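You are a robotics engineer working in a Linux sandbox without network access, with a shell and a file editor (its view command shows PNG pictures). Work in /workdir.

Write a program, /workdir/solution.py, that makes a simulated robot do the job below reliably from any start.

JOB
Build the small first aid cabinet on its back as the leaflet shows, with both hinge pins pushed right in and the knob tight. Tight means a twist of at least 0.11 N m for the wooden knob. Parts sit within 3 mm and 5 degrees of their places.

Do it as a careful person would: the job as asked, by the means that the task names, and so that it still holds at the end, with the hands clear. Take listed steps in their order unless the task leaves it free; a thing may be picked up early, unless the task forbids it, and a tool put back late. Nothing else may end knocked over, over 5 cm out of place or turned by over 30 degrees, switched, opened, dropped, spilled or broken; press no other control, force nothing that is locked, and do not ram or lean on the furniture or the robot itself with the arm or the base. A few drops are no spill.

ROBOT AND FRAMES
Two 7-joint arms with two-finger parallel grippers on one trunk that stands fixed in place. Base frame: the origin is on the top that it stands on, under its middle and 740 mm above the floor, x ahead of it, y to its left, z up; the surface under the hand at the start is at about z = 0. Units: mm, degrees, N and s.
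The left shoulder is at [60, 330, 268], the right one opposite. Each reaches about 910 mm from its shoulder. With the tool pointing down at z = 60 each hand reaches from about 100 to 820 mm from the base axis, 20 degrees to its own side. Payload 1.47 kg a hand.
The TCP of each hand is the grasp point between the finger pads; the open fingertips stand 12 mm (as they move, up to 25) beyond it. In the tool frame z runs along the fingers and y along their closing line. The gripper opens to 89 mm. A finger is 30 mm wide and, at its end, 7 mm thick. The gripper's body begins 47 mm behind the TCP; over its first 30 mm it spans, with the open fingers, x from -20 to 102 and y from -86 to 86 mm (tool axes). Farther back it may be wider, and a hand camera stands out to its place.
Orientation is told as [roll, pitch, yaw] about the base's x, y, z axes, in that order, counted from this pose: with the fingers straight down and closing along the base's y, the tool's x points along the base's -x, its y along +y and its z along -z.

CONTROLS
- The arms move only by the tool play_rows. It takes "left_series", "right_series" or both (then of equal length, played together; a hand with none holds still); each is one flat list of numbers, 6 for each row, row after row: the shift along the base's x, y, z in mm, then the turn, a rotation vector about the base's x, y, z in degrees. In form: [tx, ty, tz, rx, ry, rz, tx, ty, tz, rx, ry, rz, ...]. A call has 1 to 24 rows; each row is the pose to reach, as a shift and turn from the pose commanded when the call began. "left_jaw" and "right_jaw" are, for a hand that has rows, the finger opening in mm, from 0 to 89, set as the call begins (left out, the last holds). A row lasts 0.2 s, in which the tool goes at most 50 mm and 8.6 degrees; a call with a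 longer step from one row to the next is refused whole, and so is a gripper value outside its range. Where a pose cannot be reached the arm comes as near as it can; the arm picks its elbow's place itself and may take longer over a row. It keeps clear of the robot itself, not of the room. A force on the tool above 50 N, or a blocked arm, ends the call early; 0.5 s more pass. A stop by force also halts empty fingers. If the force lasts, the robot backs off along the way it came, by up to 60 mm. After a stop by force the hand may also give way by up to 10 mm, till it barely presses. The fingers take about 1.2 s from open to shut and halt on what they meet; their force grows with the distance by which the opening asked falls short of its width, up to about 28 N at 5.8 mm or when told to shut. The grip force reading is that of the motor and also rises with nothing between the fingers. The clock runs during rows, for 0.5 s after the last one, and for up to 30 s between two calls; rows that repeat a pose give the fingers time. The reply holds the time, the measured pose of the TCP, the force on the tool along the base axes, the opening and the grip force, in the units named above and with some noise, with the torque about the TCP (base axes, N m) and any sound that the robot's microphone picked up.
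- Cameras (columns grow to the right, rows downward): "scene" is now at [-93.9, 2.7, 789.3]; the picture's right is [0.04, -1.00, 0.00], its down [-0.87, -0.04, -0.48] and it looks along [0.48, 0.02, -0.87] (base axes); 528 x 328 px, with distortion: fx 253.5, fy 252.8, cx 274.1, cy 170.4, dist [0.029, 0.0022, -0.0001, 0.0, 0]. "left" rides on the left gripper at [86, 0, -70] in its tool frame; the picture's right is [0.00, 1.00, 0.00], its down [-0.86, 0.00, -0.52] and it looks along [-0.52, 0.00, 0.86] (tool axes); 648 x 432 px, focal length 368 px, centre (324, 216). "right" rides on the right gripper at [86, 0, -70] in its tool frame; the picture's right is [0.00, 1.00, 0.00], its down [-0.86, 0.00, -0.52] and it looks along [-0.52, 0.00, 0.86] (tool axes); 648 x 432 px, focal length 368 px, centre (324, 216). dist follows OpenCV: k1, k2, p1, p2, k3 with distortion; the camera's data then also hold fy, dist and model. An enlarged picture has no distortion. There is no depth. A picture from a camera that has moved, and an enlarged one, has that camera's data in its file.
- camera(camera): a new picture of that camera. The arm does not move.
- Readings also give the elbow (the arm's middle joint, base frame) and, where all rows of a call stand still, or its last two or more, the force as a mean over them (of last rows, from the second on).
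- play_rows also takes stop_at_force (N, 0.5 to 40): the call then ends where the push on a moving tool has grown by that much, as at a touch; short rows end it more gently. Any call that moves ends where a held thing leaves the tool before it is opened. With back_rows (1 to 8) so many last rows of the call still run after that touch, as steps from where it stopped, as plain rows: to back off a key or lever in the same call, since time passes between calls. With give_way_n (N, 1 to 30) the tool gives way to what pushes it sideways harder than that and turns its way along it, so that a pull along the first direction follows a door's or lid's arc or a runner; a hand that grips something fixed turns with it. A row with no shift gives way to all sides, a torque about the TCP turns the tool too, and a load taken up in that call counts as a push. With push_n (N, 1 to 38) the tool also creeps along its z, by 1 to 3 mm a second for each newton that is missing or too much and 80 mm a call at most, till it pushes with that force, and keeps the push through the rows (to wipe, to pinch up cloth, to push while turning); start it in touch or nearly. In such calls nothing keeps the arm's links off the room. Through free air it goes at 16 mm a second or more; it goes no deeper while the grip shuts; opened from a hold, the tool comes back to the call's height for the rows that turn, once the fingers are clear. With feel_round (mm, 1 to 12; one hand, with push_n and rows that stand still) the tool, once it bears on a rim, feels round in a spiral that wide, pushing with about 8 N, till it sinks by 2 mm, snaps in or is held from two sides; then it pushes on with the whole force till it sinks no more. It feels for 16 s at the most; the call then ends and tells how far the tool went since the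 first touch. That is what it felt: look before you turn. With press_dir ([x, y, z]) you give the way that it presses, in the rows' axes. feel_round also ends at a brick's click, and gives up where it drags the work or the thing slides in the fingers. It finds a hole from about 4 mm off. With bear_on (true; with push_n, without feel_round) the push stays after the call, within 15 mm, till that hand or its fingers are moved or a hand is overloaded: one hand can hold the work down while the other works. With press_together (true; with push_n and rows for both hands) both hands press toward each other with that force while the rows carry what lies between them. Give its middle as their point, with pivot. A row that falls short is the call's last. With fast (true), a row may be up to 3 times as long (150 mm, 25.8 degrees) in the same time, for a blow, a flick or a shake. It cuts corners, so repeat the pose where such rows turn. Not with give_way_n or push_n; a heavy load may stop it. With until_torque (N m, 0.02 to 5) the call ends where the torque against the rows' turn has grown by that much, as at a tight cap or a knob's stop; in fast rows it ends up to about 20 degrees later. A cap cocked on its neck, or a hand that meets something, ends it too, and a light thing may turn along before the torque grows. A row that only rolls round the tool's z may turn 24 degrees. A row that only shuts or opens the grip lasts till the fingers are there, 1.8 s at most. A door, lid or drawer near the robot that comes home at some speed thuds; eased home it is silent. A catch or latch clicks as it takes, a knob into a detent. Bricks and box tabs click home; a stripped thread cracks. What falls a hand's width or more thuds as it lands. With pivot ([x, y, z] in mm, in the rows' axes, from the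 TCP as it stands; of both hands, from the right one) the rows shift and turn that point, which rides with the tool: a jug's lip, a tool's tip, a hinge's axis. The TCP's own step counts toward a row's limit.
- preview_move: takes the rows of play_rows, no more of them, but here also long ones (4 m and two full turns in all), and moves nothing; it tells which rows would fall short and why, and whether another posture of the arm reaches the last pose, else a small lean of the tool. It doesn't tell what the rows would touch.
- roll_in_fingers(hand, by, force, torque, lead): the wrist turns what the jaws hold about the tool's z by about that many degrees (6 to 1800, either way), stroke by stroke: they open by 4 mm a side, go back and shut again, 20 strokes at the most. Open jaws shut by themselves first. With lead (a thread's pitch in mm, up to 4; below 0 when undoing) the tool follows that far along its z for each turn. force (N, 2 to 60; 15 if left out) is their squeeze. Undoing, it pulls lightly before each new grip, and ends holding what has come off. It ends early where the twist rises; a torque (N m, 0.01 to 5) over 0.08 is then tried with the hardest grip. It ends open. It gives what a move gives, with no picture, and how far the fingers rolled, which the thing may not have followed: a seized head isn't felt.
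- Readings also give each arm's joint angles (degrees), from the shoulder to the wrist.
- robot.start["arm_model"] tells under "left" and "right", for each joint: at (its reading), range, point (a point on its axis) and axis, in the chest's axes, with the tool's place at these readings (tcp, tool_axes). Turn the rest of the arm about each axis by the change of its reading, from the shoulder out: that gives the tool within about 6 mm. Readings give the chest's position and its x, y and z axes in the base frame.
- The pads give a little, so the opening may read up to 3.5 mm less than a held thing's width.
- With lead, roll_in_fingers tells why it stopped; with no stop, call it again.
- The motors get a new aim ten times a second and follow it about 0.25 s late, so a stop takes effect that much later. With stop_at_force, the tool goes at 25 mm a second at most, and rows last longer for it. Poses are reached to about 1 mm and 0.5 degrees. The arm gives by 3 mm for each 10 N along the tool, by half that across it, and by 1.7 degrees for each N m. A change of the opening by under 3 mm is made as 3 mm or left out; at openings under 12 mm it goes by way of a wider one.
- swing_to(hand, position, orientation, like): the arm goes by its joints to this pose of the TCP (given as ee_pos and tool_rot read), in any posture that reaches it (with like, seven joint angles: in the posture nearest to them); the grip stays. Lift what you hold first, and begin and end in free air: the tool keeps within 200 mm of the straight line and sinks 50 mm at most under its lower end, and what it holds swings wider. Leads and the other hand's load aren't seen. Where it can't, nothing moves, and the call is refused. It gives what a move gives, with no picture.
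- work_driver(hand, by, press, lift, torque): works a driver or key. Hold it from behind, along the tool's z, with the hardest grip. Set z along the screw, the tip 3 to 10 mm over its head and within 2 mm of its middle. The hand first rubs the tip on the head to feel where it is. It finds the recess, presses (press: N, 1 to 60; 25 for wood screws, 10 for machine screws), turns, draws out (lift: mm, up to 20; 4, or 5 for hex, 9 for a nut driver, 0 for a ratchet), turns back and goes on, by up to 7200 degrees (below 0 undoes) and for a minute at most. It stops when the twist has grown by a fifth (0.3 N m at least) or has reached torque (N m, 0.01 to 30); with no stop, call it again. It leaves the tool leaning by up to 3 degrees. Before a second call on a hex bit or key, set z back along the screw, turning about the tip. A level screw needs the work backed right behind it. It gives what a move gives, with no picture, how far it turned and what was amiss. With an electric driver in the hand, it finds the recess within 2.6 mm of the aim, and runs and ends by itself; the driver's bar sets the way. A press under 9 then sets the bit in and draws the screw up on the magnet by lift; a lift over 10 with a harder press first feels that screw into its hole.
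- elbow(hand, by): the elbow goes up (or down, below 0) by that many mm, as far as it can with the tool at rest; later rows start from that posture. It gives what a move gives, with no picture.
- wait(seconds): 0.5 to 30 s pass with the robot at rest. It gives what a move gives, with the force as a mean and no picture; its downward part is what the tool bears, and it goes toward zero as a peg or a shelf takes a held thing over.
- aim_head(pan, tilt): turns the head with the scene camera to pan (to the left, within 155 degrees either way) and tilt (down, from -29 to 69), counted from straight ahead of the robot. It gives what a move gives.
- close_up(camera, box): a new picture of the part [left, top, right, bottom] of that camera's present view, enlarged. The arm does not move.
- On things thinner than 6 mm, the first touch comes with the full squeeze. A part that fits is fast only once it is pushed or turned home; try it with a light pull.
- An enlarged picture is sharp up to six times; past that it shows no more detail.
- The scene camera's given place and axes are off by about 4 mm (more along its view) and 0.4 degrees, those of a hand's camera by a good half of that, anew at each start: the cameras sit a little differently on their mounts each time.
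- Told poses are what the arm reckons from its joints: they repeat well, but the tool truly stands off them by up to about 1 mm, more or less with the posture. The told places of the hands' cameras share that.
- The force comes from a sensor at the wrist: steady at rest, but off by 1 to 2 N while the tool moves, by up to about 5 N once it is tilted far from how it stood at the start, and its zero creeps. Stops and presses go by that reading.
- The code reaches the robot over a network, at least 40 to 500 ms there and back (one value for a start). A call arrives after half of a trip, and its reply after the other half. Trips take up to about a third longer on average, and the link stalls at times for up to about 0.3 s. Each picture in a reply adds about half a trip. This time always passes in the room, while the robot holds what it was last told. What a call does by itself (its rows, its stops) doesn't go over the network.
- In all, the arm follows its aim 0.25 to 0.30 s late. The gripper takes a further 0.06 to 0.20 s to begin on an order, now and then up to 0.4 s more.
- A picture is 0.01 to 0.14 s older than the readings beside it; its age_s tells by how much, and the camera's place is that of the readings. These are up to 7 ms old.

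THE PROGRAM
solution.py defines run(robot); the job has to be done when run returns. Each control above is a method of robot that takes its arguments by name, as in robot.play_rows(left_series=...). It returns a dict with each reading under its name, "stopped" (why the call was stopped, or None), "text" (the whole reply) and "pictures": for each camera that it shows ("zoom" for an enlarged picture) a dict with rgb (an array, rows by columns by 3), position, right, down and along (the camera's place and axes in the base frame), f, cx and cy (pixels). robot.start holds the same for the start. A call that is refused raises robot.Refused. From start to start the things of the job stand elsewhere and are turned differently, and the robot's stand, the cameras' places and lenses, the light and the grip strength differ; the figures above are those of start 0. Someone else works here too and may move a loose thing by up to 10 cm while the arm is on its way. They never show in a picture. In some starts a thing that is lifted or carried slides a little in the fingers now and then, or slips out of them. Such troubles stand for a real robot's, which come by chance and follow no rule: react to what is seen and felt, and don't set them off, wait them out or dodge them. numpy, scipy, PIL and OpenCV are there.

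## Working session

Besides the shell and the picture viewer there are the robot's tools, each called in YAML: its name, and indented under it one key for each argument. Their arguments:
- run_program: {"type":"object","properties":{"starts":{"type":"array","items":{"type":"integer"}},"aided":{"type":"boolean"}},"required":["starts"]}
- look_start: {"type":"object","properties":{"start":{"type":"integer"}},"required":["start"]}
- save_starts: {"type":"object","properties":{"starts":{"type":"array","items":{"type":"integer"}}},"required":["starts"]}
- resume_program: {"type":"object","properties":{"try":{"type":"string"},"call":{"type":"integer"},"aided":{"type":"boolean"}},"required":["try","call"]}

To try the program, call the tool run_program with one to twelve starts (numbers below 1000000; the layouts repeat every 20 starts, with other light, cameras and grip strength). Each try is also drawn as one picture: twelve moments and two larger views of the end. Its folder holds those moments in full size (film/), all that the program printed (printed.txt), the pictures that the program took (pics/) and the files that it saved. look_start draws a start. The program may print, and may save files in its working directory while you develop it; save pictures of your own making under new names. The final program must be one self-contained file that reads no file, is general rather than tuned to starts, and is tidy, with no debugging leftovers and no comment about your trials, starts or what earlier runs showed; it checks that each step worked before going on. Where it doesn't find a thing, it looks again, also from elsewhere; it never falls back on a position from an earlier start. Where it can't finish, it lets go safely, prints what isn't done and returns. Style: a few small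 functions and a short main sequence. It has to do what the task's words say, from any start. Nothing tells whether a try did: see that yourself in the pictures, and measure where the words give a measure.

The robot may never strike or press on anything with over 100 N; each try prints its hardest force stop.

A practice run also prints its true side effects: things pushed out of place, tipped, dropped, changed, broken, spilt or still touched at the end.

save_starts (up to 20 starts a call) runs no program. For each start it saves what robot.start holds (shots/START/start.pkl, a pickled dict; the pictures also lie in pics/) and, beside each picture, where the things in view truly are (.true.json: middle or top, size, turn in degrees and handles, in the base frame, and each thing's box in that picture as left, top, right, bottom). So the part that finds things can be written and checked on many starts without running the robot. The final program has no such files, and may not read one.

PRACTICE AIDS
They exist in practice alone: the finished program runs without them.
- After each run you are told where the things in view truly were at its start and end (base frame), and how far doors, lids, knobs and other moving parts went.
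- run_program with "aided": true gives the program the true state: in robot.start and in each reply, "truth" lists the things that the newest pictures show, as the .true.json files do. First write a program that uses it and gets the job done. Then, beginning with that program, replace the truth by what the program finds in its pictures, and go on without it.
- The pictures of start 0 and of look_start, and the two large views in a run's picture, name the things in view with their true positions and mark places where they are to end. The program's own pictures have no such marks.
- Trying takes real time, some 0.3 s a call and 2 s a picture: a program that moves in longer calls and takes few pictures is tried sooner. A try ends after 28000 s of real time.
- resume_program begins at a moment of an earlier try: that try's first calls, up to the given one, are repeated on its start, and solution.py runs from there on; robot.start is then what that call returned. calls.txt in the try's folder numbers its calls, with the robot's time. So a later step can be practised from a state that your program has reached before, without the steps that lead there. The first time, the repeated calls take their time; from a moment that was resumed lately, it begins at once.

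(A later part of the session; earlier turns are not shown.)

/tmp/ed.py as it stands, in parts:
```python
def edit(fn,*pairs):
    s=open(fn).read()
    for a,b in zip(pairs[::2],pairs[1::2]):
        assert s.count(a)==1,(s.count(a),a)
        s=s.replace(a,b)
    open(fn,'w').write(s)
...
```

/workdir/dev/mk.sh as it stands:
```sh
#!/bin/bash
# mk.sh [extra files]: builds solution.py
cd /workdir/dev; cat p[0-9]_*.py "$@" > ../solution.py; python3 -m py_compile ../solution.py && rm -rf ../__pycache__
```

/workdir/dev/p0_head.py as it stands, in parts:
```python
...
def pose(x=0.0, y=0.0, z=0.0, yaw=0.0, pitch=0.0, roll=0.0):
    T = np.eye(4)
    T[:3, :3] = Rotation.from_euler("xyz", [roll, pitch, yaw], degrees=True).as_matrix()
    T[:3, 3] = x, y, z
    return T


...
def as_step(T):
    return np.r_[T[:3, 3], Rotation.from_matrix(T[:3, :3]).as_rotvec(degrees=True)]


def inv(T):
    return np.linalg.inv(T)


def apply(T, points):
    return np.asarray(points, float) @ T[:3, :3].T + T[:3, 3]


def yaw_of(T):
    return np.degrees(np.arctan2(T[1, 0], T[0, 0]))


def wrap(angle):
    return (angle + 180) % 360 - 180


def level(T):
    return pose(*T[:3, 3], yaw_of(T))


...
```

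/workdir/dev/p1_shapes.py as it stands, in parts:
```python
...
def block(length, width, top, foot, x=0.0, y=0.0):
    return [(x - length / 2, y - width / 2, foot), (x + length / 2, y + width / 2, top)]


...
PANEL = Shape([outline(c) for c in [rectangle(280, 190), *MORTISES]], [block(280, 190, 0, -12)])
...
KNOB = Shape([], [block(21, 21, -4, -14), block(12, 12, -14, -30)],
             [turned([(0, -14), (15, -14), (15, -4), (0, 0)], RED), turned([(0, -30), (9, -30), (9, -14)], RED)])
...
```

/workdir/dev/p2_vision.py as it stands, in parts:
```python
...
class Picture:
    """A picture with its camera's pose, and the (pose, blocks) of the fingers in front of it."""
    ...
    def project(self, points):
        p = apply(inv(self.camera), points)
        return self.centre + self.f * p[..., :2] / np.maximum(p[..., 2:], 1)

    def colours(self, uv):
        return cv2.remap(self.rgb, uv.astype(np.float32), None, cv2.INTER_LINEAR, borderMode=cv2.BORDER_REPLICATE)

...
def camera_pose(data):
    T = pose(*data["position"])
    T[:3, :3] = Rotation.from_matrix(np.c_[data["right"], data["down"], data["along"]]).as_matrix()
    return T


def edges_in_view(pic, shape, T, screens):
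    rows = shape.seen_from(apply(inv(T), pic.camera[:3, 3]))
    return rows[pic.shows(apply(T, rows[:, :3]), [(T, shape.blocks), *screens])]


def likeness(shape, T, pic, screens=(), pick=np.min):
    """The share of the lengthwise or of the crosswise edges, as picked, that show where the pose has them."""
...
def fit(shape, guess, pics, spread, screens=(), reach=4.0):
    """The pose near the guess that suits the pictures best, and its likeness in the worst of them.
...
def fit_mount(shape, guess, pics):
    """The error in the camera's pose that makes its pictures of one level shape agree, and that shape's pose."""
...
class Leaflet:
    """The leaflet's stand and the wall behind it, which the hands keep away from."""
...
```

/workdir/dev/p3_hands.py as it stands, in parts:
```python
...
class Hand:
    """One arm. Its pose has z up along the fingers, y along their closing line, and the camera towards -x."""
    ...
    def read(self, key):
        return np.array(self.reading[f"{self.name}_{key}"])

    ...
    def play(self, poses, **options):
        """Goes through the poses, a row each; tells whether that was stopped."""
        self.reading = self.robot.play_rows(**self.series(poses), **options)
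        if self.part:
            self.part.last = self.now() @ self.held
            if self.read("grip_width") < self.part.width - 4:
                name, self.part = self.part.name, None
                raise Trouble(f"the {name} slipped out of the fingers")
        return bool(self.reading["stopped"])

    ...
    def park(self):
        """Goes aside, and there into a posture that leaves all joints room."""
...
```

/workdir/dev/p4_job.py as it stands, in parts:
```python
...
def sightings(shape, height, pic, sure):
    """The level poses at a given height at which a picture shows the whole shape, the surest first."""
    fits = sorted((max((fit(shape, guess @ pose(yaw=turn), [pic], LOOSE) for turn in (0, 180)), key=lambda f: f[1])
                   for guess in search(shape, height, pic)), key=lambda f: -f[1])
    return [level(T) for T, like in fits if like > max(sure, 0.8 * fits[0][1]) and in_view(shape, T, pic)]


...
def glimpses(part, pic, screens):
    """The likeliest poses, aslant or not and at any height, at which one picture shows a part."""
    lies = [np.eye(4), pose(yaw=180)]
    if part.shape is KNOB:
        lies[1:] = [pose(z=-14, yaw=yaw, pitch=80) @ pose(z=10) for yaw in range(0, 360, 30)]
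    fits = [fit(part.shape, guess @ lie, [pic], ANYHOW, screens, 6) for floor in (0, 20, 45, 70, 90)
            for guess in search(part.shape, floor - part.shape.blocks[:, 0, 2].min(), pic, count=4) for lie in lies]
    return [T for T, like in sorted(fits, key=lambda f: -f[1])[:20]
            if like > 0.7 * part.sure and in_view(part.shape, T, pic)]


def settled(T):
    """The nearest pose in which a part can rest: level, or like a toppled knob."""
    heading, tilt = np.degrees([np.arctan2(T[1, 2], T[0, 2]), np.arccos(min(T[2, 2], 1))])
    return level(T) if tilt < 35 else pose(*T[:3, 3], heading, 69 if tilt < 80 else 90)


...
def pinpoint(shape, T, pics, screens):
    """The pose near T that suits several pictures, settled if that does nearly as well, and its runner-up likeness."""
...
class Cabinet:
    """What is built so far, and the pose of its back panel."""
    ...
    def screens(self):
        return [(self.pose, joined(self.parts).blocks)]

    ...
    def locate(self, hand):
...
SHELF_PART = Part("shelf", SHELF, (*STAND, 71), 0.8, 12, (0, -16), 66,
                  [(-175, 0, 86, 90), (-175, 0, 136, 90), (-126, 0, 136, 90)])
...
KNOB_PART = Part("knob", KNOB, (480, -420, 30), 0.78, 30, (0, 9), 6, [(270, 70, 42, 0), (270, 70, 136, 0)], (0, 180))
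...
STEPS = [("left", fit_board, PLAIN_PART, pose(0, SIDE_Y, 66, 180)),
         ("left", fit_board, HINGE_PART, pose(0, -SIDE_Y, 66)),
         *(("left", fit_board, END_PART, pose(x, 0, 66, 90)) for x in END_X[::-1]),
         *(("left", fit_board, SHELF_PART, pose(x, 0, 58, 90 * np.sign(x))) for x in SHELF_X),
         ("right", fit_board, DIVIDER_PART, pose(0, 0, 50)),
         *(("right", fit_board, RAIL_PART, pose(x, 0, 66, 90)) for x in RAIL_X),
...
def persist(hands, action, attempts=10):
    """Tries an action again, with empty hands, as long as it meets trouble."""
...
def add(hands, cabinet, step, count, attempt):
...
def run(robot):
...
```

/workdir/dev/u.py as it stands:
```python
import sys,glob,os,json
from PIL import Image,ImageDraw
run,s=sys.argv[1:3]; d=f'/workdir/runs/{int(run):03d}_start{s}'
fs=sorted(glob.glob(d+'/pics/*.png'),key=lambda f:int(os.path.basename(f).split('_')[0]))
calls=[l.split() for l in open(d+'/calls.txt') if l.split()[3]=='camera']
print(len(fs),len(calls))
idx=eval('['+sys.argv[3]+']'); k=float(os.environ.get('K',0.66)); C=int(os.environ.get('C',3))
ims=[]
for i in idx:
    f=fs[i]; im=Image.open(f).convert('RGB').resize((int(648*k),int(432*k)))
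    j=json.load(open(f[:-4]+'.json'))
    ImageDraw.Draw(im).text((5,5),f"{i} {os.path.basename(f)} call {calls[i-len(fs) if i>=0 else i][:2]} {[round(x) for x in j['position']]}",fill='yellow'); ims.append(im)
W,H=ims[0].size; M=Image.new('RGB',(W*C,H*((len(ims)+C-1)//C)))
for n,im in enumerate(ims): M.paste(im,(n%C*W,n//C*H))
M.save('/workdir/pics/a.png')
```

View /workdir/pics/a.png

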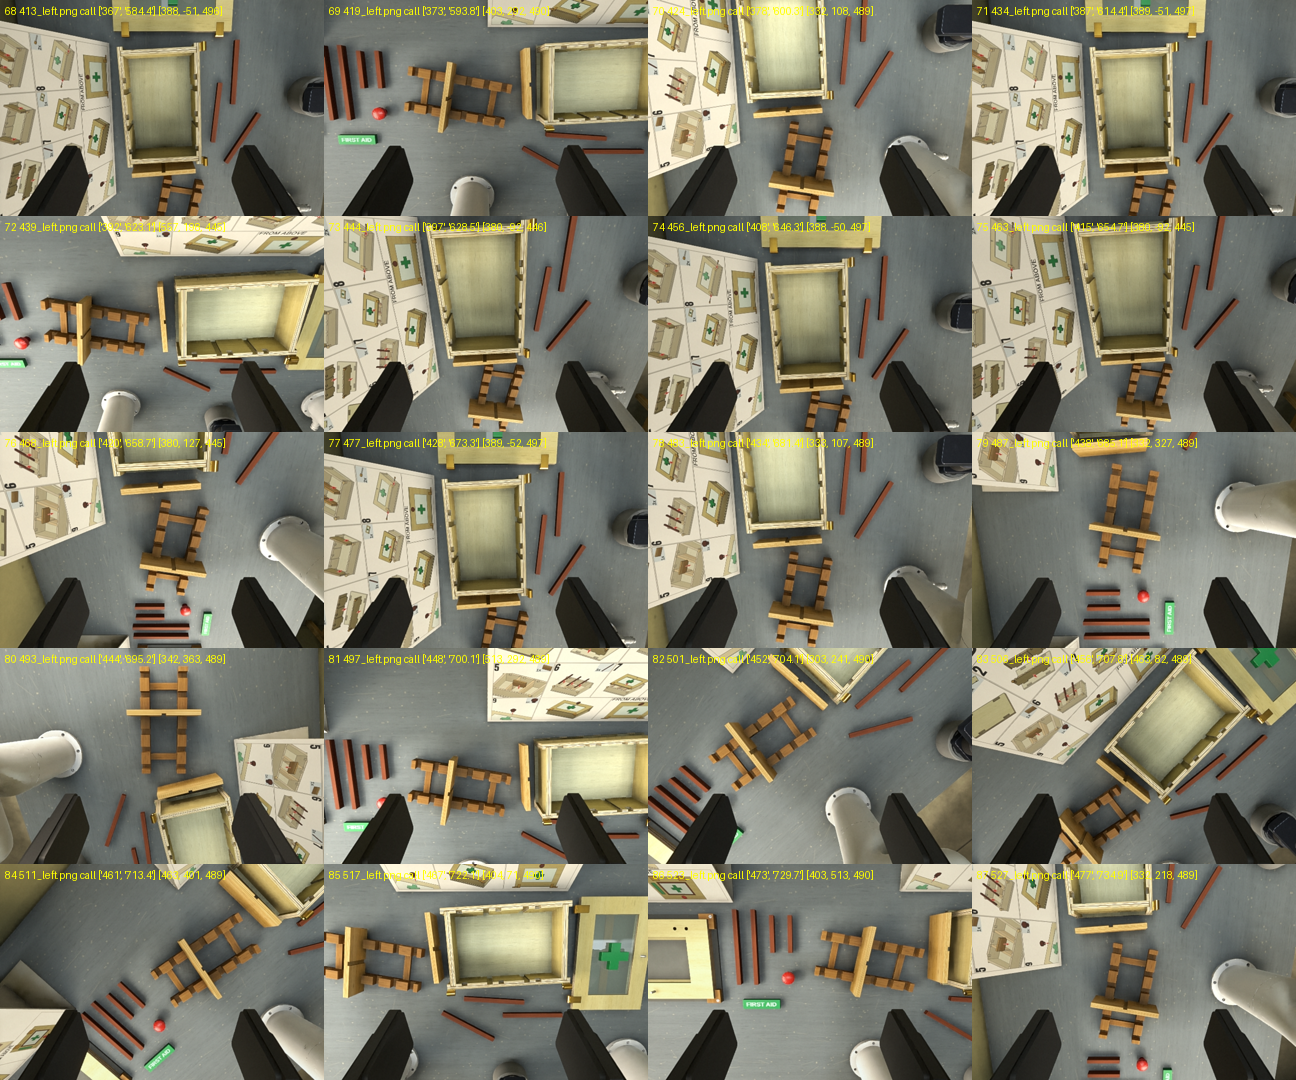

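```bash
cd /workdir/dev; K=1 C=2 python3 u.py 58 212 "67,69,72,80"
```

```text
407 404
```

View /workdir/pics/a.png

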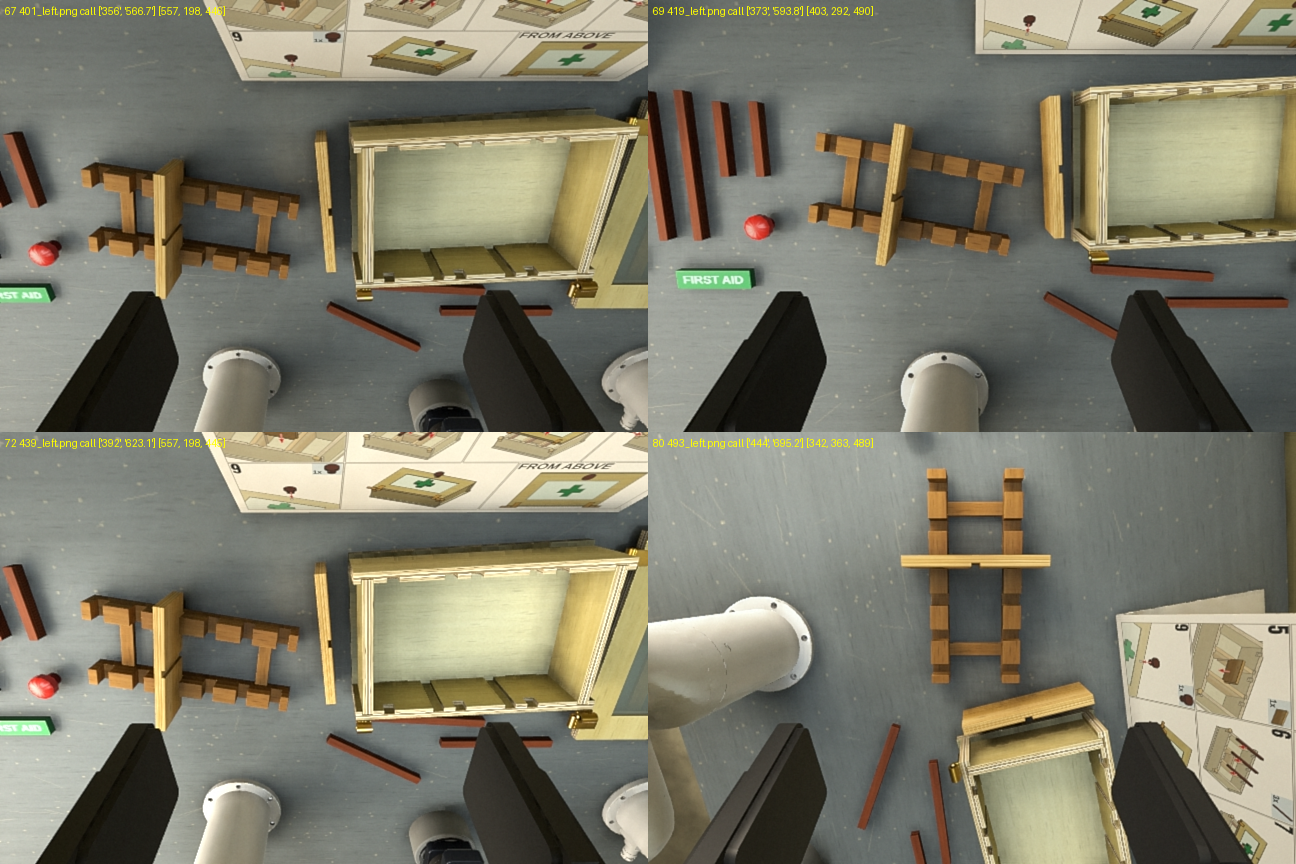

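```bash
cd /workdir/runs; for d in 04[0-9]_* 05[0-9]_*; do n=$(grep -c . $d/calls.txt); t=$(grep -h "TROUBLE\|SLID\|Stopped" $d/printed.txt 2>/dev/null | grep -v "no hand can bring the rail\|askew" | sed 's/ TROUBLE the//; s/ out of the fingers//' | head -4 | tr '\n' ';'); echo "$d $n $t"; done | cut -c1-170; cat ../dev/res.py; cat ../dev/x7.py; cat ../dev/devtools.py
```

```text
040_start16 758 
040_start20 1254 1433 pin does not go in;1630 hinge pin is not in its place;1789 hinge pin is not in its place;1860 TROUBLE no hand can bring the hinge pin from where it 
040_start25 834 
040_start27 788 
040_start28 758 
040_start29 854 
040_start30 770 
040_start31 1235 1522 fingers missed the knob;1585 fingers missed the knob;1686 knob is not where it was seen;1790 fingers missed the knob;
040_start32 887 859 rail is not in its place;928 fingers missed the rail;1063 fingers missed the rail;1136 fingers missed the rail;
040_start33 782 
041_start20 818 
042_start31 983 
043_start32 798 1098 pin does not go right in;
043_start34 842 667 rail slipped;
043_start35 799 
043_start36 749 
043_start37 770 
043_start38 869 
043_start39 774 
043_start40 861 
043_start41 823 
043_start42 778 
044_start103 788 
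044_start104 819 
044_start105 857 
044_start106 854 
044_start107 812 
044_start108 827 
044_start109 847 
044_start110 894 
044_start111 1171 
044_start113 794 
045_start110 763 
045_start111 826 
046_start110 855 
047_start110 852 
048_start110 855 
049_start110 851 
050_start0 10 
050_start1 10 
050_start11 9 
050_start15 8 
050_start17 9 
050_start19 9 
050_start2 9 
050_start4 8 
051_start110 821 
052_start60 826 
052_start61 866 652 divider is not where it was seen;
052_start63 881 1192 door does not lie flat;
052_start67 869 984 door does not lie flat;1236 pin does not go right in;
052_start70 788 
052_start71 862 
052_start72 792 
052_start79 1033 714 rail slipped;783 rail is not where it was seen;1408 pin does not go in;
053_start200 819 
053_start201 858 
053_start202 771 
053_start203 835 
053_start204 819 
053_start205 800 
053_start206 921 Stopped: no hand can bring the knob from where it lies. Not done: knob.;
053_start207 793 
053_start208 793 
053_start209 855 
054_start63 1089 
055_start66 853 
055_start69 1147 847 rail slipped;1068 fingers missed the rail;1620 pin does not go in;1684 hinge pin does not get through;
055_start74 898 
055_start75 1674 1575 hinge pin is not in its place;1814 pin does not go in;2269 fingers missed the hinge pin;2398 fingers missed the hinge pin;
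055_start76 879 
055_start78 919 
056_start63 1038 
057_start83 843 
057_start86 897 929 rail slipped;1573 knob meets nothing;
057_start89 857 
057_start91 877 
057_start95 917 294 end board slipped;835 rail slipped;893 rail slipped;
057_start98 903 
058_start210 791 
058_start211 1050 Stopped: the knob lies on its side. Not done: knob.;
058_start212 2100 Stopped: no shelf is to be seen. Not done: shelf, divider, rail, rail, rail, door, hinge pin, hinge pin, knob.;
058_start213 803 
058_start214 829 
058_start215 907 
058_start216 878 
058_start217 1078 Stopped: the fingers missed the knob. Not done: knob.;
058_start218 951 
058_start219 915 
# res.py RUN START PICN  -> state.py with restored(robot)
import pickle,sys,numpy as np
run,start,n=map(int,sys.argv[1:4])
D=pickle.load(open(f'/workdir/runs/{run:03d}_start{start}/dump.pkl','rb'))
P=D['pics']; m={}
for p in P[:max(n+1,20)]: m[p['hand']]=(np.linalg.inv(p['tool'])@p['camera']).tolist()
F=[f for f in D['fits'] if f['n']<=n and f['who']=='refit'][-1]
T=F['T'].copy(); yaw=np.degrees(np.arctan2(T[1,0],T[0,0]))
built=[f for f in D['fits'] if f['n']<=n][-1]['built']
parts=[(s,p.tolist()) for s,p in D['parts'][:built]]
held=P[n]['held']
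open('state.py','w').write(f'''
def restored(robot):
    hs=[]; LF=Leaflet()
    for name in ('left','right'):
        h=Hand.__new__(Hand); h.robot,h.name,h.side=robot,name,1 if name=='left' else -1
        h.shoulder=np.array([60,330*h.side]); h.reading=robot.start; h.mount=np.array({m}[name]); h.part=h.held=h.way=None; h.leaflet=LF; hs.append(h)
    c=Cabinet(); c.pose=pose({T[0,3]},{T[1,3]},{F['guess'][2,3]},{yaw}); c.parts=[(globals()[s],np.array(p)) for s,p in {parts}]
    hs[{int(P[n]['hand']=='right')}].held=np.array({None if held is None else held.tolist()})
    return hs[0],hs[1],c
''')
print(built,[s for s,_ in parts],P[n]['t'],P[n]['part'])

def _run(robot):
    left,right,cabinet=restored(robot); hands=(right,left)
    persist(hands, lambda attempt: right.leaflet.locate(robot, 0))
    persist(hands, lambda attempt: add(hands, cabinet, STEPS[-1], 1, attempt+1), 4)
    right.park()

# ---- dev only
import pickle as _pk, functools as _ft, time as _time
np.set_printoptions(precision=2,suppress=True,linewidth=200)
PICS=[]; FITS=[]; _LOG=open('log.txt','w'); _T=[0]
def log(*a): print(f'{_T[0]:7.1f}',*a,file=_LOG); _LOG.flush()
def say(*a): log(*a); print(f'{_T[0]:.0f}',*a)
def xyy(T): return np.r_[T[:3,3],Rotation.from_matrix(T[:3,:3]).as_euler('xyz',degrees=True)]
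def from_xyy(v): return pose(*v[:3],v[5],v[4],v[3])
def _name(shape): return next((k for k,v in globals().items() if v is shape),'joined')
_look=Hand.look
def _lk(self,*a,**k):
    rb=self.robot; got={}
    class R:
        def camera(s,**k): got.update(rb.camera(**k)); return got
    self.robot=R()
    try: p=_look(self,*a,**k)
    finally: self.robot=rb
    t=got.get('truth'); t=t['things'] if isinstance(t,dict) else t
    PICS.append(dict(jpg=cv2.imencode('.png',p.rgb.astype(np.uint8))[1] if 0 else None,f=p.f,cx=p.centre[0]+.5,cy=p.centre[1]+.5,camera=p.camera.copy(),screens=p.screens,hand=self.name,tool=self.now(),t=self.reading['t'],truth=t,
        held=self.held if self.part else None,part=self.part and self.part.name))
    p.n=len(PICS)-1; log('PIC',p.n,self.name,xyy(self.now()))
    if self.part and t:
        H=self.now()@self.held; b=self.part.shape.blocks; lo,hi=b[:,0].min(0),b[:,1].max(0)
        c=[x for x in t if self.part.name.split()[-1] in x['name']]
        if c:
            x=min(c,key=lambda x:np.linalg.norm(x['centre']-H[:3,3]))
            log('  INHAND',self.part.name,p.n,apply(inv(H),x['centre']).round(1),'tilt',x['tilt'])
    return p
Hand.look=_lk
_fit=fit
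def fit(shape,guess,pics,spread,screens=(),reach=4.0):
    T,like=_fit(shape,guess,pics,spread,screens,reach); pic=pics[-1]
    import sys; who=sys._getframe(1).f_code.co_name
    if who[0]!='<' and who!='pinpoint':
        log('  FIT',who,_name(shape),'pic',pic.n,'moved',as_step(inv(guess)@T),f'like {like:.2f}','->',xyy(T))
        FITS.append(dict(who=who,shape=_name(shape),n=pic.n,guess=guess,T=T,like=like,spread=spread,screens=screens,reach=reach,built=len(_CAB[0].parts)))
    elif like>.55 and sys._getframe(2).f_code.co_name!='glimpses' and who!='pinpoint': log('     cand',_name(shape),pic.n,f'{like:.2f}',xyy(T).round(1))
    return T,like
_play=Hand.play
def _pl(self,poses,**o):
    jaw=None
    try: return _play(self,poses,**o)
    finally:
        _T[0]=self.reading['t']; _N[0]+=1
        extra=[l for l in self.reading['text'].split('\n') if l and not l.startswith(('left_','right_','chest','head ','t:','stopped','truth')) and 'joints allow' not in l]
        log(f"{self.name[0]} n={len(poses)}",'' if jaw is None else f'jaw={jaw}',o or '','goal',xyy(poses[-1]),'err',as_step(inv(poses[-1])@self.now()),'F',self.read('contact_force'),'M',self.read('ft_torque'),'w',self.read('grip_width'),'q7',self.read('joint angles')[6],(self.reading['stopped'] or '').replace('approached as far as the arm can','')[:170],*[e[:200] for e in extra])
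Hand.play=_pl; _N=[0]; _CAB=[]
_ci=Cabinet.__init__
def _cin(self): _ci(self); _CAB.append(self)
Cabinet.__init__=_cin
def _tinit(self,*a): Exception.__init__(self,*a); (log if isinstance(self,Blocked) else say)('TROUBLE',*a)
Trouble.__init__=_tinit
_reaches=Hand.reaches
def _rc(self,opening,goal,*f):
    r=_reaches(self,opening,goal,*f)
    if not r: log('  no reach',self.name,xyy(goal))
    return r
_room=Hand.room
def _rm(self,poses,opening):
    r=_room(self,poses,opening)
    if r<30: log('  ROOM',self.name,len(poses),round(r,1),xyy(min(poses,key=lambda T:_room(self,[T],opening))).round())
    return r
Hand.room=_rm
_ll=Leaflet.locate
def _lloc(self,robot,pan):
    _ll(self,robot,pan); log('LEAFLET',self.foot)
Leaflet.locate=_lloc
Hand.reaches=_rc
def _traced(f):
    @_ft.wraps(f)
    def g(*a,**k):
        log('>>',f.__name__,*[x.name for x in a if isinstance(x,(Part,Hand))]); return f(*a,**k)
    return g
for _n in 'find hunt calibrate take insert check rake stand_up'.split(): globals()[_n]=_traced(globals()[_n])
_pp=pinpoint
def pinpoint(shape,T,pics,screens):
    U,l=_pp(shape,T,pics,screens)
    if l>.5: log('     pinp',_name(shape),pics[-1].n,f'{l:.2f}',xyy(U).round(1))
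    return U,l
_hunt=hunt
def hunt(hand,cabinet,part,spot,skip):
    T=_hunt(hand,cabinet,part,spot,skip)
    t=[(x['centre'],x['yaw'],x['tilt']) for x in (PICS[-1]['truth'] or []) if part.name.split()[-1] in x['name'] and T is not None and np.linalg.norm(x['centre']-T[:3,3])<60]
    log('HUNTED',part.name,None if T is None else xyy(T).round(1),'truth',t)
    return T
_lik=likeness
def likeness(shape,T,pic,screens=(),pick=np.min):
    r=_lik(shape,T,pic,screens,pick)
    if pick is np.max and _name(shape)!='joined': log('  LIKE',_name(shape),pic.n,f'{r:.2f}')
    return r
_fm=fit_mount
def fit_mount(*a):
    e,T=_fm(*a); log('MOUNT',as_step(e),xyy(T)); return e,T
_offset=Hand.offset
def _of(hand,target):
    r=_offset(hand,target); import sys; log('  offset',hand.part and hand.part.name,r,sys._getframe(1).f_code.co_name); return r
Hand.offset=_of
_ds=Hand.light_across_fingers
def _dsp(hand,z):
    a,l=_ds(hand,z)
    if len(z)==1: r=a[~l[0]][[0,-1]]; log('TIPS',hand.name,r,r.mean().round(2))
    return a,l
Hand.light_across_fingers=_dsp
_ns=slide_of_board
def slide_of_board(hand):
    r=_ns(hand); log('SLID' if r>5 else '  slide',hand.part.name,round(r,1)); return r
_pr=probe
def probe(hand,mouth,*a):
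    n=_N[0]; r=_pr(hand,mouth,*a); log('PROBE',hand.name,hand.part.name,r,_N[0]-n,_offset(hand,mouth)[[0,1,5]]); return r
_run=run
def run(robot):
    _roll=robot.roll_in_fingers
    class Proxy:
        def __getattr__(s,k): return getattr(robot,k)
        def preview_move(s,**k):
            r=robot.preview_move(**k)
            if 'short' in r['text']: log('  PREVIEW',len(list(k.values())[0])//6,r['text'].replace('\n',' ')[:330])
            return r
        def roll_in_fingers(s,**k):
            r=_roll(**k); _T[0]=r['t']; log('ROLL',r['stopped'],r['right_ee_pos'],r['right_grip_width'],[l for l in r['text'].split('\n') if 'roll' in l]); return r
    try: _run(Proxy())
    except Exception as e:
        import traceback; log(traceback.format_exc()); print('CRASH',repr(e))
    finally: _pk.dump(dict(pics=PICS,fits=FITS,parts=[(_name(s),p) for s,p in _CAB[0].parts]),open('dump.pkl','wb')); print('end',_T[0],len(PICS),'pics')
_md=measure_door
def measure_door(hand,cabinet):
    d=_md(hand,cabinet); t={x['name']:np.array(x['centre']) for x in PICS[-1]['truth'] or []}; R=cabinet.pose[:3,:3]; e=inv(cabinet.pose)@d
    tr=[((t[n]-t['cabinet back panel'])@R-w)[:2].round(1) for n,w in (('glazed cabinet door',(0,-7,0)),) if n in t and 'cabinet back panel' in t]
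    say('DOOR',e[:2,3].round(1),round(yaw_of(e),1),'truth',*tr,'like',[round(float(x['like']),2) for x in FITS[-2:]])
    return d
```

```bash
cd /workdir/runs; for d in 04[0-9]_* 05[0-9]_*; do [ -f $d/log.txt ] && grep -h "SLID" $d/log.txt | awk -v d=$d '{printf "%s %s %s %s %s; ", d,$1,$3,$4,$5} END{if(NR)print ""}'; done | sed 's/; [0-9]*_start[0-9]* /; /g' | cut -c1-200; cd ../dev; W=200 ./lg 57 86 1530 1575 | grep -v "cand\|ROOM" | cut -c1-230
```

```text
040_start20 125.4 plain side 6.1; 130.3 plain side 7.3; 
040_start27 768.7 divider 5.3 ; 
040_start28 135.4 plain side 8.6; 211.5 hinge side 10.6; 
040_start31 228.7 hinge side 9.6; 238.8 hinge side 9.3; 
040_start33 137.3 plain side 5.3; 216.9 hinge side 6.1; 
043_start34 506.1 shelf 5.8 ; 510.5 shelf 6.0 ; 514.3 shelf 5.7 ; 518.0 shelf 5.8 ; 524.2 shelf 5.6 ; 526.9 shelf 5.6 ; 533.0 shelf 6.0 ; 535.4 shelf 6.0 ; 
043_start35 449.9 shelf 5.2 ; 457.4 shelf 5.8 ; 460.1 shelf 5.8 ; 464.0 shelf 6.0 ; 467.9 shelf 6.2 ; 474.0 shelf 6.4 ; 
043_start37 153.2 plain side 9.6; 159.1 plain side 11.9; 247.8 hinge side 9.8; 253.3 hinge side 11.1; 263.3 hinge side 11.2; 
043_start40 325.7 hinge side 8.1; 
043_start41 137.5 plain side 7.8; 216.3 hinge side 8.6; 221.0 hinge side 11.7; 
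043_start42 648.8 divider 6.4 ; 656.1 divider 6.6 ; 659.0 divider 6.6 ; 663.1 divider 6.0 ; 668.3 divider 6.5 ; 
052_start60 148.8 plain side 7.9; 154.2 plain side 6.7; 159.5 plain side 11.6; 166.1 plain side 5.1; 240.7 hinge side 16.0; 246.2 hinge side 18.6; 251.7 hinge side 11.9; 255.1 hinge side 16.8; 
052_start61 147.0 plain side 7.5; 152.7 plain side 15.0; 159.7 plain side 6.7; 240.6 hinge side 10.4; 245.9 hinge side 14.1; 255.4 hinge side 7.0; 348.4 end board 7.8; 352.3 end board 6.1; 
052_start71 258.8 hinge side 11.3; 
055_start74 135.2 plain side 7.9; 222.7 hinge side 9.4; 
055_start76 165.2 plain side 6.9; 171.5 plain side 7.9; 290.8 hinge side 9.8; 296.6 hinge side 6.0; 
055_start78 273.0 end board 6.2; 281.2 end board 6.1; 287.4 end board 6.5; 296.0 end board 7.1; 302.2 end board 6.5; 304.3 end board 6.6; 
057_start86 742.9 divider 8.7 ; 
 1530.3 r n=6 touch=15 goal [484.92 -385.9 63.4 0. -0.1 -90.2] err [0.2 0.08 0.5 0.1 0. -0.] F [-0.1 0.3 -0.6] M [-0.05 -0.06 0.02] w 29.7 q7 -97.1 
 1536.7 r n=23 touch=4 goal [476.67 -255.63 63.56 0.03 -0.1 -83.6] err [-0.4 0.28 -0.06 -0.03 -0.2 0.3] F [-0.2 0.2 -0.5] M [-0.02 -0.06 0.02] w 29.7 q7 -84.6 
 1540.2 r n=11 touch=4 goal [472.88 -196.33 63.4 0. -0.1 -80.6] err [0.06 -0.7 -0.8 0. 0.3 -0.3] F [-0.1 0.2 -0.4] M [-0.02 -0.05 0.03] w 29.7 q7 -79.0 
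 1545.0 r n=17 touch=4 goal [472.88 -196.33 157.4 0. -0.1 -80.6] err [0.5 0.74 0.5 -0.3 -0.1 0.1] F [-0.1 0.2 -0.4] M [-0.03 -0.04 0.02] w 29.7 q7 -81.8 
 1549.5 r n=17 touch=4 goal [473.7 -196.91 157.4 0. -0.1 -170.6] err [0.21 -0.56 -0.4 0. -0.2 0.] F [-0.2 0.1 -0.4] M [-0.02 -0.05 0.] w 29.7 q7 8.1 
 1555.8 r n=23 touch=4 goal [470.46 -66.38 157.2 0. -0.2 -170.6] err [-0.16 0.45 0.71 -0. -0.1 -0.1] F [0. 0.1 -0.4] M [-0.01 -0.04 0.02] w 29.7 q7 25.8 
 1562.2 r n=23 touch=4 goal [467.54 63.62 157.42 0. -0.11 -170.61] err [0.24 -0.63 -0.02 0.1 0.31 -0.09] F [-0.1 0.3 -0.3] M [-0.04 -0.04 0.02] w 29.2 q7 41.5 
 1563.4 r n=2 touch=4 goal [467.4 69.54 157.4 0. -0.1 -170.6] err [0.5 -0.04 -0.2 0. -0.2 0.5] F [-0.1 0.3 -0.4] M [-0.04 -0.05 0.02] w 29.2 q7 41.2 
 1563.4 >> insert right
 1564.5 r n=1 {'right_jaw': 0.0} goal [466.9 69.5 157.2 0. -0.3 -170.1] err [-0.06 0.21 0. -0. 0. -0.1] F [0. 0.2 -0.4] M [-0.03 -0.05 0.02] w 29.2 q7 41.2 
 1566.4 r n=5 goal [488.72 73.05 165.08 0. -0.3 -170.2] err [-0.73 0.38 -0.18 0. 0. -0.] F [-0.1 0.2 -0.4] M [-0.02 -0.05 0.02] w 29.2 q7 40.0 
 1566.4 PIC 142 right [489.5 72.8 164.9 0. -0.3 -170.2]
 1566.4 INHAND knob 142 [-0.6 0.5 -16.8] tilt 0
 1566.4 FIT refit joined pic 142 moved [-0.44 0.53 -0.02 0.03 -0. 0.01] like 0.11 -> [397.59 58.43 12.28 0.03 -0. -80.59]
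 1566.4 offset knob [21.78 -4.86 23.5 -0. 0.2 0.39] touch_down
 1568.8 r n=5 goal [467.19 74.02 164.9 0. -0.1 -170.59] err [0.13 0.2 -0.1 0.1 0.2 -0.11] F [0.1 0.3 -0.3] M [-0.03 -0.01 0.01] w 29.2 q7 42.2 
 1568.8 offset knob [-0.1 -0.22 23.4 -0.1 -0.2 -0.11] touch_down
 1573.3 r n=18 touch=2 goal [467.1 73.8 135.4 0.1 0.1 -170.7] err [0.02 -0.51 -0.5 0. 0. -0.] F [-0.1 0.2 -0.3] M [-0.03 -0.05 0.03] w 29.2 q7 42.9 
 1573.3 TROUBLE the knob meets nothing
```

```bash
cd /workdir/runs; for d in 0[2-5][0-9]_*; do [ -f $d/log.txt ] && grep -h "slipped" $d/log.txt | awk -v d=$d '{printf "%s %s %s %s; ", d,$1,$4,$5} END{if(NR)print ""}'; done | cut -c1-200; echo; for d in 04[0-9]_* 05[0-9]_*; do [ -f $d/log.txt ] && grep -h "INHAND" $d/log.txt | sed 's/\[/ /; s/\]/ /' | awk -v d=$d '{n=$3; if($4!~/^[0-9]+$/){n=$3"_"$4; z=$8; t=$10}else{z=$7;t=$9}; print d,n,z,t}'; done > /tmp/inh.txt; python3 - <<'E'
import collections,numpy as np
R=collections.defaultdict(list)
for l in open('/tmp/inh.txt'):
    d,n,z,t=l.split(); R[n].append((d,float(z)))
for n,v in R.items():
    m=np.median([z for _,z in v]); per=collections.defaultdict(list)
    for d,z in v: per[d].append(round(z-m,1))
    print(n,m,len(per),{d[4:]:min(z) for d,z in per.items() if min(z)<-1.5})
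E
```

```text
021_start19 97.8 hinge side; 
024_start19 566.1 plain side; 
027_start11 366.0 shelf slipped; 
027_start19 518.6 shelf slipped; 
027_start6 497.9 divider slipped; 
028_start0 2081.6 hinge pin; 
028_start4 1482.1 hinge pin; 
030_start0 1576.6 knob slipped; 
030_start19 717.9 divider slipped; 
030_start4 1684.4 knob slipped; 
030_start6 1343.2 hinge pin; 
034_start12 745.2 rail slipped; 
034_start14 641.1 rail slipped; 034_start14 772.7 rail slipped; 
034_start15 652.6 rail slipped; 034_start15 775.2 rail slipped; 034_start15 1033.7 door slipped; 034_start15 1304.4 hinge pin; 034_start15 1860.5 hinge pin; 
034_start18 757.2 rail slipped; 034_start18 990.0 rail slipped; 
035_start8 823.8 rail slipped; 
039_start20 126.3 rail slipped; 
043_start34 667.4 rail slipped; 
052_start79 713.6 rail slipped; 
055_start69 846.7 rail slipped; 
057_start86 929.0 rail slipped; 
057_start95 293.5 end board; 057_start95 835.3 rail slipped; 057_start95 893.4 rail slipped; 

plain_side -38.3 42 {'start29': np.float64(-5.7), 'start98': np.float64(-27.3)}
hinge_side -32.3 42 {}
end_board -32.9 42 {'start78': np.float64(-6.7), 'start98': np.float64(-5.1)}
shelf -28.75 42 {'start29': np.float64(-3.5), 'start33': np.float64(-4.5), 'start34': np.float64(-6.9), 'start35': np.float64(-7.2), 'start95': np.float64(-5.5)}
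divider -24.9 42 {'start27': np.float64(-8.1), 'start42': np.float64(-7.0), 'start86': np.float64(-12.3)}
rail -5.6 42 {'start35': np.float64(-2.1), 'start61': np.float64(-1.9), 'start74': np.float64(-3.6), 'start78': np.float64(-2.2), 'start98': np.float64(-1.7)}
door 0.1 35 {'start27': np.float64(-6.7), 'start33': np.float64(-2.8), 'start75': np.float64(-7.0)}
hinge_pin 0.2 41 {'start20': np.float64(-2.8), 'start37': np.float64(-2.3), 'start61': np.float64(-2.4), 'start79': np.float64(-4.5), 'start69': np.float64(-3.0), 'start75': np.float64(-1.8)}
knob -14.9 40 {'start86': np.float64(-1.9)}
```

```bash
cd /workdir/dev; cat > res2.py <<'E'
# res2.py RUN START NBUILT -> state.py from an unaided run's pictures
import sys,glob,os,json,numpy as np
from PIL import Image
exec(''.join(open(f).read() for f in 'p0_head.py p1_shapes.py p2_vision.py p3_hands.py p4_job.py'.split()))
run_,s,built=map(int,sys.argv[1:4]); d=f'/workdir/runs/{run_:03d}_start{s}'
fs=sorted(glob.glob(d+'/pics/*.png'),key=lambda f:int(os.path.basename(f).split('_')[0]))
def load(f):
    j=json.load(open(f[:-4]+'.json')); j['rgb']=np.array(Image.open(f).convert('RGB')); return j
tool=np.diag([-1.,1,-1,1]); told=np.eye(4); told[:3,3]=86,0,-70
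told[:3,:3]=np.c_[[0,1,0],[-np.cos(np.radians(31)),0,-np.sin(np.radians(31))],[-np.sin(np.radians(31)),0,np.cos(np.radians(31))]]
mounts={}
for name in ('right','left'):
    L=[load(f) for f in fs if name in f]
    M=tool@told
    def P(j,M=M):
        now=camera_pose(j)@inv(tool@told); h=44.4
        fingers=[block(34,18,47,-14,0,s*(h+8)) for s in (-1,1)]+[block(36,28,47,8,0,s*(h+13)) for s in (-1,1)]
        return Picture(j,now@M,[(now,np.array(fingers))]),now
    T=sightings(PANEL,12,P(L[1])[0],0.5)[0]
    if abs(wrap(yaw_of(T)+90))>90: T=T@pose(yaw=180)
    pics=[P(j)[0] for j in L[2:8]]
    e,T=fit_mount(PANEL,T,pics); print(name,as_step(e).round(2),[round(likeness(PANEL,T,p),2) for p in pics])
    M=M@e; pic,now=P(L[8],M); across=np.arange(-14,14,0.05)
    red=pic.colours(pic.project(apply(now,[[(-15,y,-18) for y in across]])))[...,0]; light=red>1.5*np.percentile(red,10)+11
    dy=across[~light[0]][[0,-1]].mean(); print(dy); mounts[name]=(pose(y=-dy)@M).tolist()
open('state.py','w').write(f'''
def restored(robot):
    hs=[]; LF=Leaflet()
    for name in ('left','right'):
        h=Hand.__new__(Hand); h.robot,h.name,h.side=robot,name,1 if name=='left' else -1
        h.shoulder=np.array([60,330*h.side]); h.reading=robot.start; h.mount=np.array({mounts}[name]); h.part=h.held=h.way=None; h.leaflet=LF; hs.append(h)
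    c=Cabinet(); c.pose=pose({T[0,3]},{T[1,3]},12,{yaw_of(T)}); c.parts+=[(s[2].shape,s[3]) for s in STEPS[:{built}]]
    return hs[0],hs[1],c
''')
E
python3 res2.py 58 212 4; K=0.5 C=4 python3 u.py 58 212 "*range(60,68)";  sed -n '325,368p' ../runs/058_start212/calls.txt | tr '\n' ';'
```

```text
right [ 0.4   1.47 -1.44  0.04 -0.04  0.03] [np.float64(1.0), np.float64(0.99), np.float64(1.0), np.float64(1.0), np.float64(1.0), np.float64(0.99)]
1.9895196601282805e-13
left [ 1.01 -1.36  3.58  0.03  0.09  0.3 ] [np.float64(1.0), np.float64(0.99), np.float64(1.0), np.float64(1.0), np.float64(1.0), np.float64(0.99)]
0.07500000000020002
407 404
325 524.5 s camera;326 530.5 s play_rows;327 530.6 s camera;328 532.2 s play_rows;329 532.3 s camera;330 533.2 s elbow;331 534.7 s play_rows;332 535.5 s elbow;333 536.7 s play_rows;334 537.8 s elbow;335 541.3 s play_rows;336 542.5 s elbow;337 543.7 s play_rows;338 545.0 s swing_to;339 547.0 s play_rows;340 547.0 s preview_move;341 550.4 s play_rows;342 551.5 s elbow;343 552.7 s play_rows;344 552.7 s camera;345 556.7 s play_rows;346 556.8 s preview_move;347 557.7 s elbow;348 558.9 s play_rows;349 560.0 s elbow;350 561.2 s play_rows;351 561.3 s camera;352 561.4 s preview_move;353 564.6 s play_rows;354 565.5 s elbow;355 566.6 s play_rows;356 566.7 s camera;357 571.1 s elbow;358 574.3 s play_rows;359 575.3 s elbow;360 576.5 s play_rows;361 577.7 s swing_to;362 578.5 s play_rows;363 578.5 s preview_move;364 582.1 s play_rows;365 583.2 s elbow;366 584.4 s play_rows;367 584.4 s camera;368 588.4 s play_rows;
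```

View /workdir/pics/a.png

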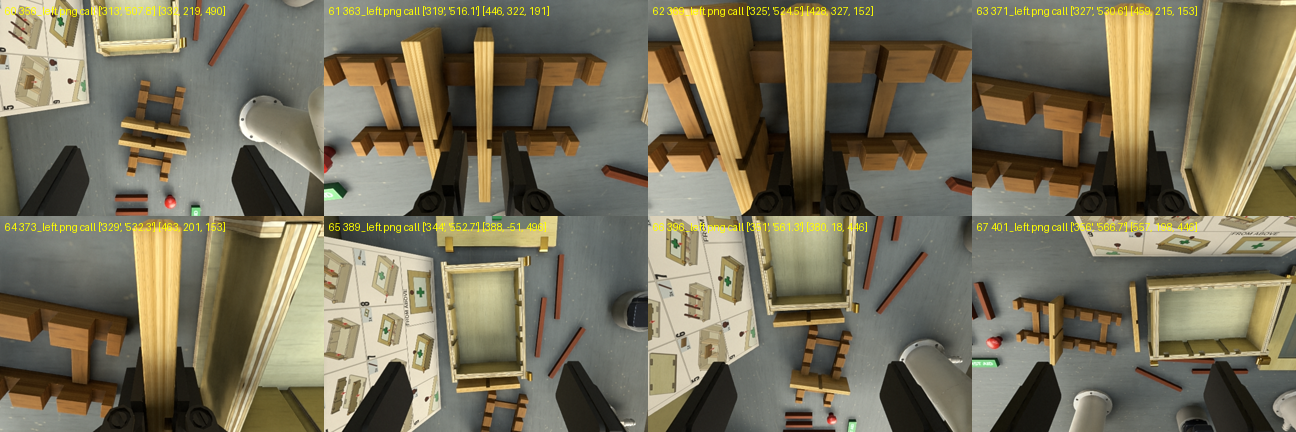

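```bash
cd /workdir/dev; cat > x9.py <<'E'

def _run(robot):
    left,right,cabinet=restored(robot); hands=(left,right)
    persist(hands, lambda attempt: right.leaflet.locate(robot, 0))
    SHELF_PART.last=cabinet.pose@pose(-175,0,86,90)
    persist(hands, lambda attempt: add(hands, cabinet, STEPS[4], 2, attempt+1), 1)
    left.park()
E
./mk.sh devtools.py state.py x9.py
```

```text
(no output)
```

resume_program:
  try: "058_start212"
  call: 338
  aided: true

```text
start 212: the program ran to its end; ended at 583 s after 25 calls; force stops 0; side effects: none; picture: runs/059_start212/film.png
truly, at the start (base frame, mm): cabinet back panel middle [387.0, 22.0, 6.0], turned -87.0 degrees; hinge side middle [336.0, 304.0, 47.0], turned 170.0 degrees; plain side middle [327.0, 254.0, 41.0], turned 170.0 degrees; end board middle [366.0, 471.0, 46.0], turned -100.0 degrees; grooved shelf middle [350.0, 384.0, 42.0], turned -100.0 degrees; end board middle [358.0, 427.0, 46.0], turned -100.0 degrees; grooved shelf middle [343.0, 341.0, 42.0], turned -100.0 degrees; divider middle [344.0, -404.0, 30.0], turned 14.0 degrees; guard rail middle [165.0, 119.0, 6.0], turned -30.0 degrees; guard rail middle [197.0, -58.0, 6.0], turned 0.0 degrees; guard rail middle [239.0, 47.0, 6.0], turned -4.0 degrees; glazed cabinet door middle [360.0, -238.0, 30.0], turned 180.0 degrees; hinge pin middle [208.0, -438.0, 13.0], turned -76.0 degrees; hinge pin middle [252.0, -427.0, 13.0], turned -76.0 degrees; wooden knob middle [443.0, -435.0, 15.0], turned -120.0 degrees; board stand middle [347.0, 362.0, 15.0], turned -100.0 degrees
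truly, at the end (base frame, mm): cabinet back panel middle [386.0, 22.0, 6.0], turned -87.0 degrees; hinge side middle [297.0, 18.0, 46.0], turned -87.0 degrees; plain side middle [470.0, 26.0, 40.0], turned 93.0 degrees; end board middle [393.0, -104.0, 45.0], turned -87.0 degrees; grooved shelf middle [350.0, 384.0, 42.0], turned -100.0 degrees; end board middle [380.0, 147.0, 45.0], turned -87.0 degrees; grooved shelf middle [381.0, 193.0, 29.0], turned -86.0 degrees; divider middle [344.0, -404.0, 30.0], turned 14.0 degrees; guard rail middle [165.0, 119.0, 6.0], turned -30.0 degrees; guard rail middle [197.0, -58.0, 6.0], turned 0.0 degrees; guard rail middle [239.0, 47.0, 6.0], turned -4.0 degrees; glazed cabinet door middle [360.0, -238.0, 30.0], turned 180.0 degrees; hinge pin middle [208.0, -438.0, 13.0], turned -76.0 degrees; hinge pin middle [252.0, -427.0, 13.0], turned -76.0 degrees; wooden knob middle [443.0, -435.0, 15.0], turned -120.0 degrees; red knob middle [305.0, 565.0, 16.0], turned -90.0 degrees
581 TROUBLE no hand can bring the shelf from where it lies
581 TROUBLE no hand can bring the shelf from where it lies
CRASH Trouble(Trouble('no hand can bring the shelf from where it lies'))
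end 581.3 3 pics
```

```bash
cd /workdir/dev; cat > /tmp/e.py <<'E'
from ed import *
edit('p4_job.py',
'''        lies[1:] = [pose(z=-14, yaw=yaw, pitch=80) @ pose(z=10) for yaw in range(0, 360, 30)]
''','''        lies[1:] = [pose(z=-14, yaw=yaw, pitch=80) @ pose(z=10) for yaw in range(0, 360, 30)] + [pose(z=-30, pitch=180)]
''',
'''    """The nearest pose in which a part can rest: level, or like a toppled knob."""
    heading, tilt = np.degrees([np.arctan2(T[1, 2], T[0, 2]), np.arccos(min(T[2, 2], 1))])
    return level(T) if tilt < 35 else pose(*T[:3, 3], heading, 69 if tilt < 80 else 90)
''','''    """The nearest pose in which a part can rest: level, or like a toppled knob."""
    heading, tilt = np.degrees([np.arctan2(T[1, 2], T[0, 2]), np.arccos(np.clip(T[2, 2], -1, 1))])
    return level(T) if tilt < 35 else pose(*T[:3, 3], heading, min((69, 90, 180), key=lambda rest: abs(rest - tilt)))
''')
E
PYTHONPATH=/tmp python3 /tmp/e.py
cat > off.py <<'E'
# offline helpers for unaided runs
import sys,glob,os,json,subprocess,numpy as np
from PIL import Image,ImageDraw
exec(''.join(open(f).read() for f in 'p0_head.py p1_shapes.py p2_vision.py p3_hands.py p4_job.py'.split()))
np.set_printoptions(precision=2,suppress=True,linewidth=200)
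def loadu(run_,s,built):
    subprocess.run(['python3','res2.py',str(run_),str(s),str(built)],capture_output=True)
    ns=dict(globals()); exec(open('state.py').read(),ns)
    class R: start=None
    l,r,c=ns['restored'](R); d=f'/workdir/runs/{run_:03d}_start{s}'
    fs=sorted(glob.glob(d+'/pics/*.png'),key=lambda f:int(os.path.basename(f).split('_')[0]))
    tool=np.diag([-1.,1,-1,1]); told=np.eye(4); told[:3,3]=86,0,-70
    told[:3,:3]=np.c_[[0,1,0],[-np.cos(np.radians(31)),0,-np.sin(np.radians(31))],[-np.sin(np.radians(31)),0,np.cos(np.radians(31))]]
    def P(i,h=44.4):
        f=fs[i]; j=json.load(open(f[:-4]+'.json')); j['rgb']=np.array(Image.open(f).convert('RGB'))
        now=camera_pose(j)@inv(tool@told)
        fingers=[block(34,18,47,-14,0,s*(h+8)) for s in (-1,1)]+[block(36,28,47,8,0,s*(h+13)) for s in (-1,1)]
        return Picture(j,now@(l if 'left' in f else r).mount,[(now,np.array(fingers))])
    return P,c
def crop(p,shape,T,screens=(),r=30,k=6):
    c=p.project(apply(T,shape.blocks[0].mean(0))); x,y=int(c[0])-r,int(c[1])-r
    im=Image.fromarray(p.rgb.astype(np.uint8)).crop((x,y,x+2*r,y+2*r)).resize((2*r*k,2*r*k),Image.BICUBIC); d=ImageDraw.Draw(im)
    for u,v in (p.project(apply(T,edges_in_view(p,shape,T,screens)[:,:3]))+.5-(x,y))*k: d.ellipse((u-1,v-1,u+1,v+1),fill='lime')
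    return im
def mont(ims,C):
    W,H=ims[0].size; M=Image.new('RGB',(W*C,H*((len(ims)+C-1)//C)))
    for n,im in enumerate(ims): M.paste(im,(n%C*W,n//C*H))
    M.save('/workdir/pics/a.png')
E
cat > /tmp/t.py <<'E'
exec(open('off.py').read())
ims=[]
for s,idx,tr in (211,(-34,-33),(443,-215)),(217,(-37,-36),(430,-276)):
    P,c=loadu(58,s,12); pics=[P(i) for i in idx]; sc=c.screens()
    fits=[pinpoint(KNOB,T,pics,sc) for T in glimpses(KNOB_PART,pics[1],sc)]
    for T,l in sorted(fits,key=lambda f:-f[1])[:8]: print(s,round(l,2),T[:3,3],round(np.degrees(np.arccos(np.clip(T[2,2],-1,1)))))
    T,l=fit(KNOB,pose(*tr,0,pitch=180),pics,(4,4,1,.1,.1,.1),sc); print('true',T[:3,3],[likeness(KNOB,T,p,sc) for p in pics])
    ims+=[crop(p,KNOB,T,sc,r=26) for p in pics]
mont(ims,4)
E
python3 /tmp/t.py
```

```text
211 1.03 [ 442.1  -215.76   30.  ] 0
211 0.98 [ 442.28 -216.     30.  ] 0
211 0.95 [ 442.29 -215.99   30.  ] 0
211 0.95 [ 442.29 -215.99   30.  ] 0
211 0.7 [ 455.84 -208.4     5.82] 90
211 0.66 [ 454.44 -225.96   11.14] 90
211 0.63 [ 451.28 -228.75   11.27] 90
211 0.52 [ 442.26 -232.09   11.33] 69
true [ 442.22 -216.08   -0.31] [np.float64(0.4733657018352239), np.float64(0.779349717177909)]
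217 0.99 [ 423.87 -276.1    30.  ] 0
217 0.99 [ 423.88 -276.12   30.  ] 0
217 0.95 [ 423.86 -276.15   30.  ] 0
217 0.95 [ 423.85 -276.16   30.  ] 0
217 0.88 [ 423.86 -276.13   30.  ] 0
217 0.81 [ 423.82 -276.22    0.49] 180
217 0.66 [ 435.2  -282.59   27.85] 69
217 0.65 [ 439.74 -277.27   11.55] 90
true [ 429.85 -275.04    0.54] [np.float64(0.26744420811251274), np.float64(0.19637425134192482)]
```

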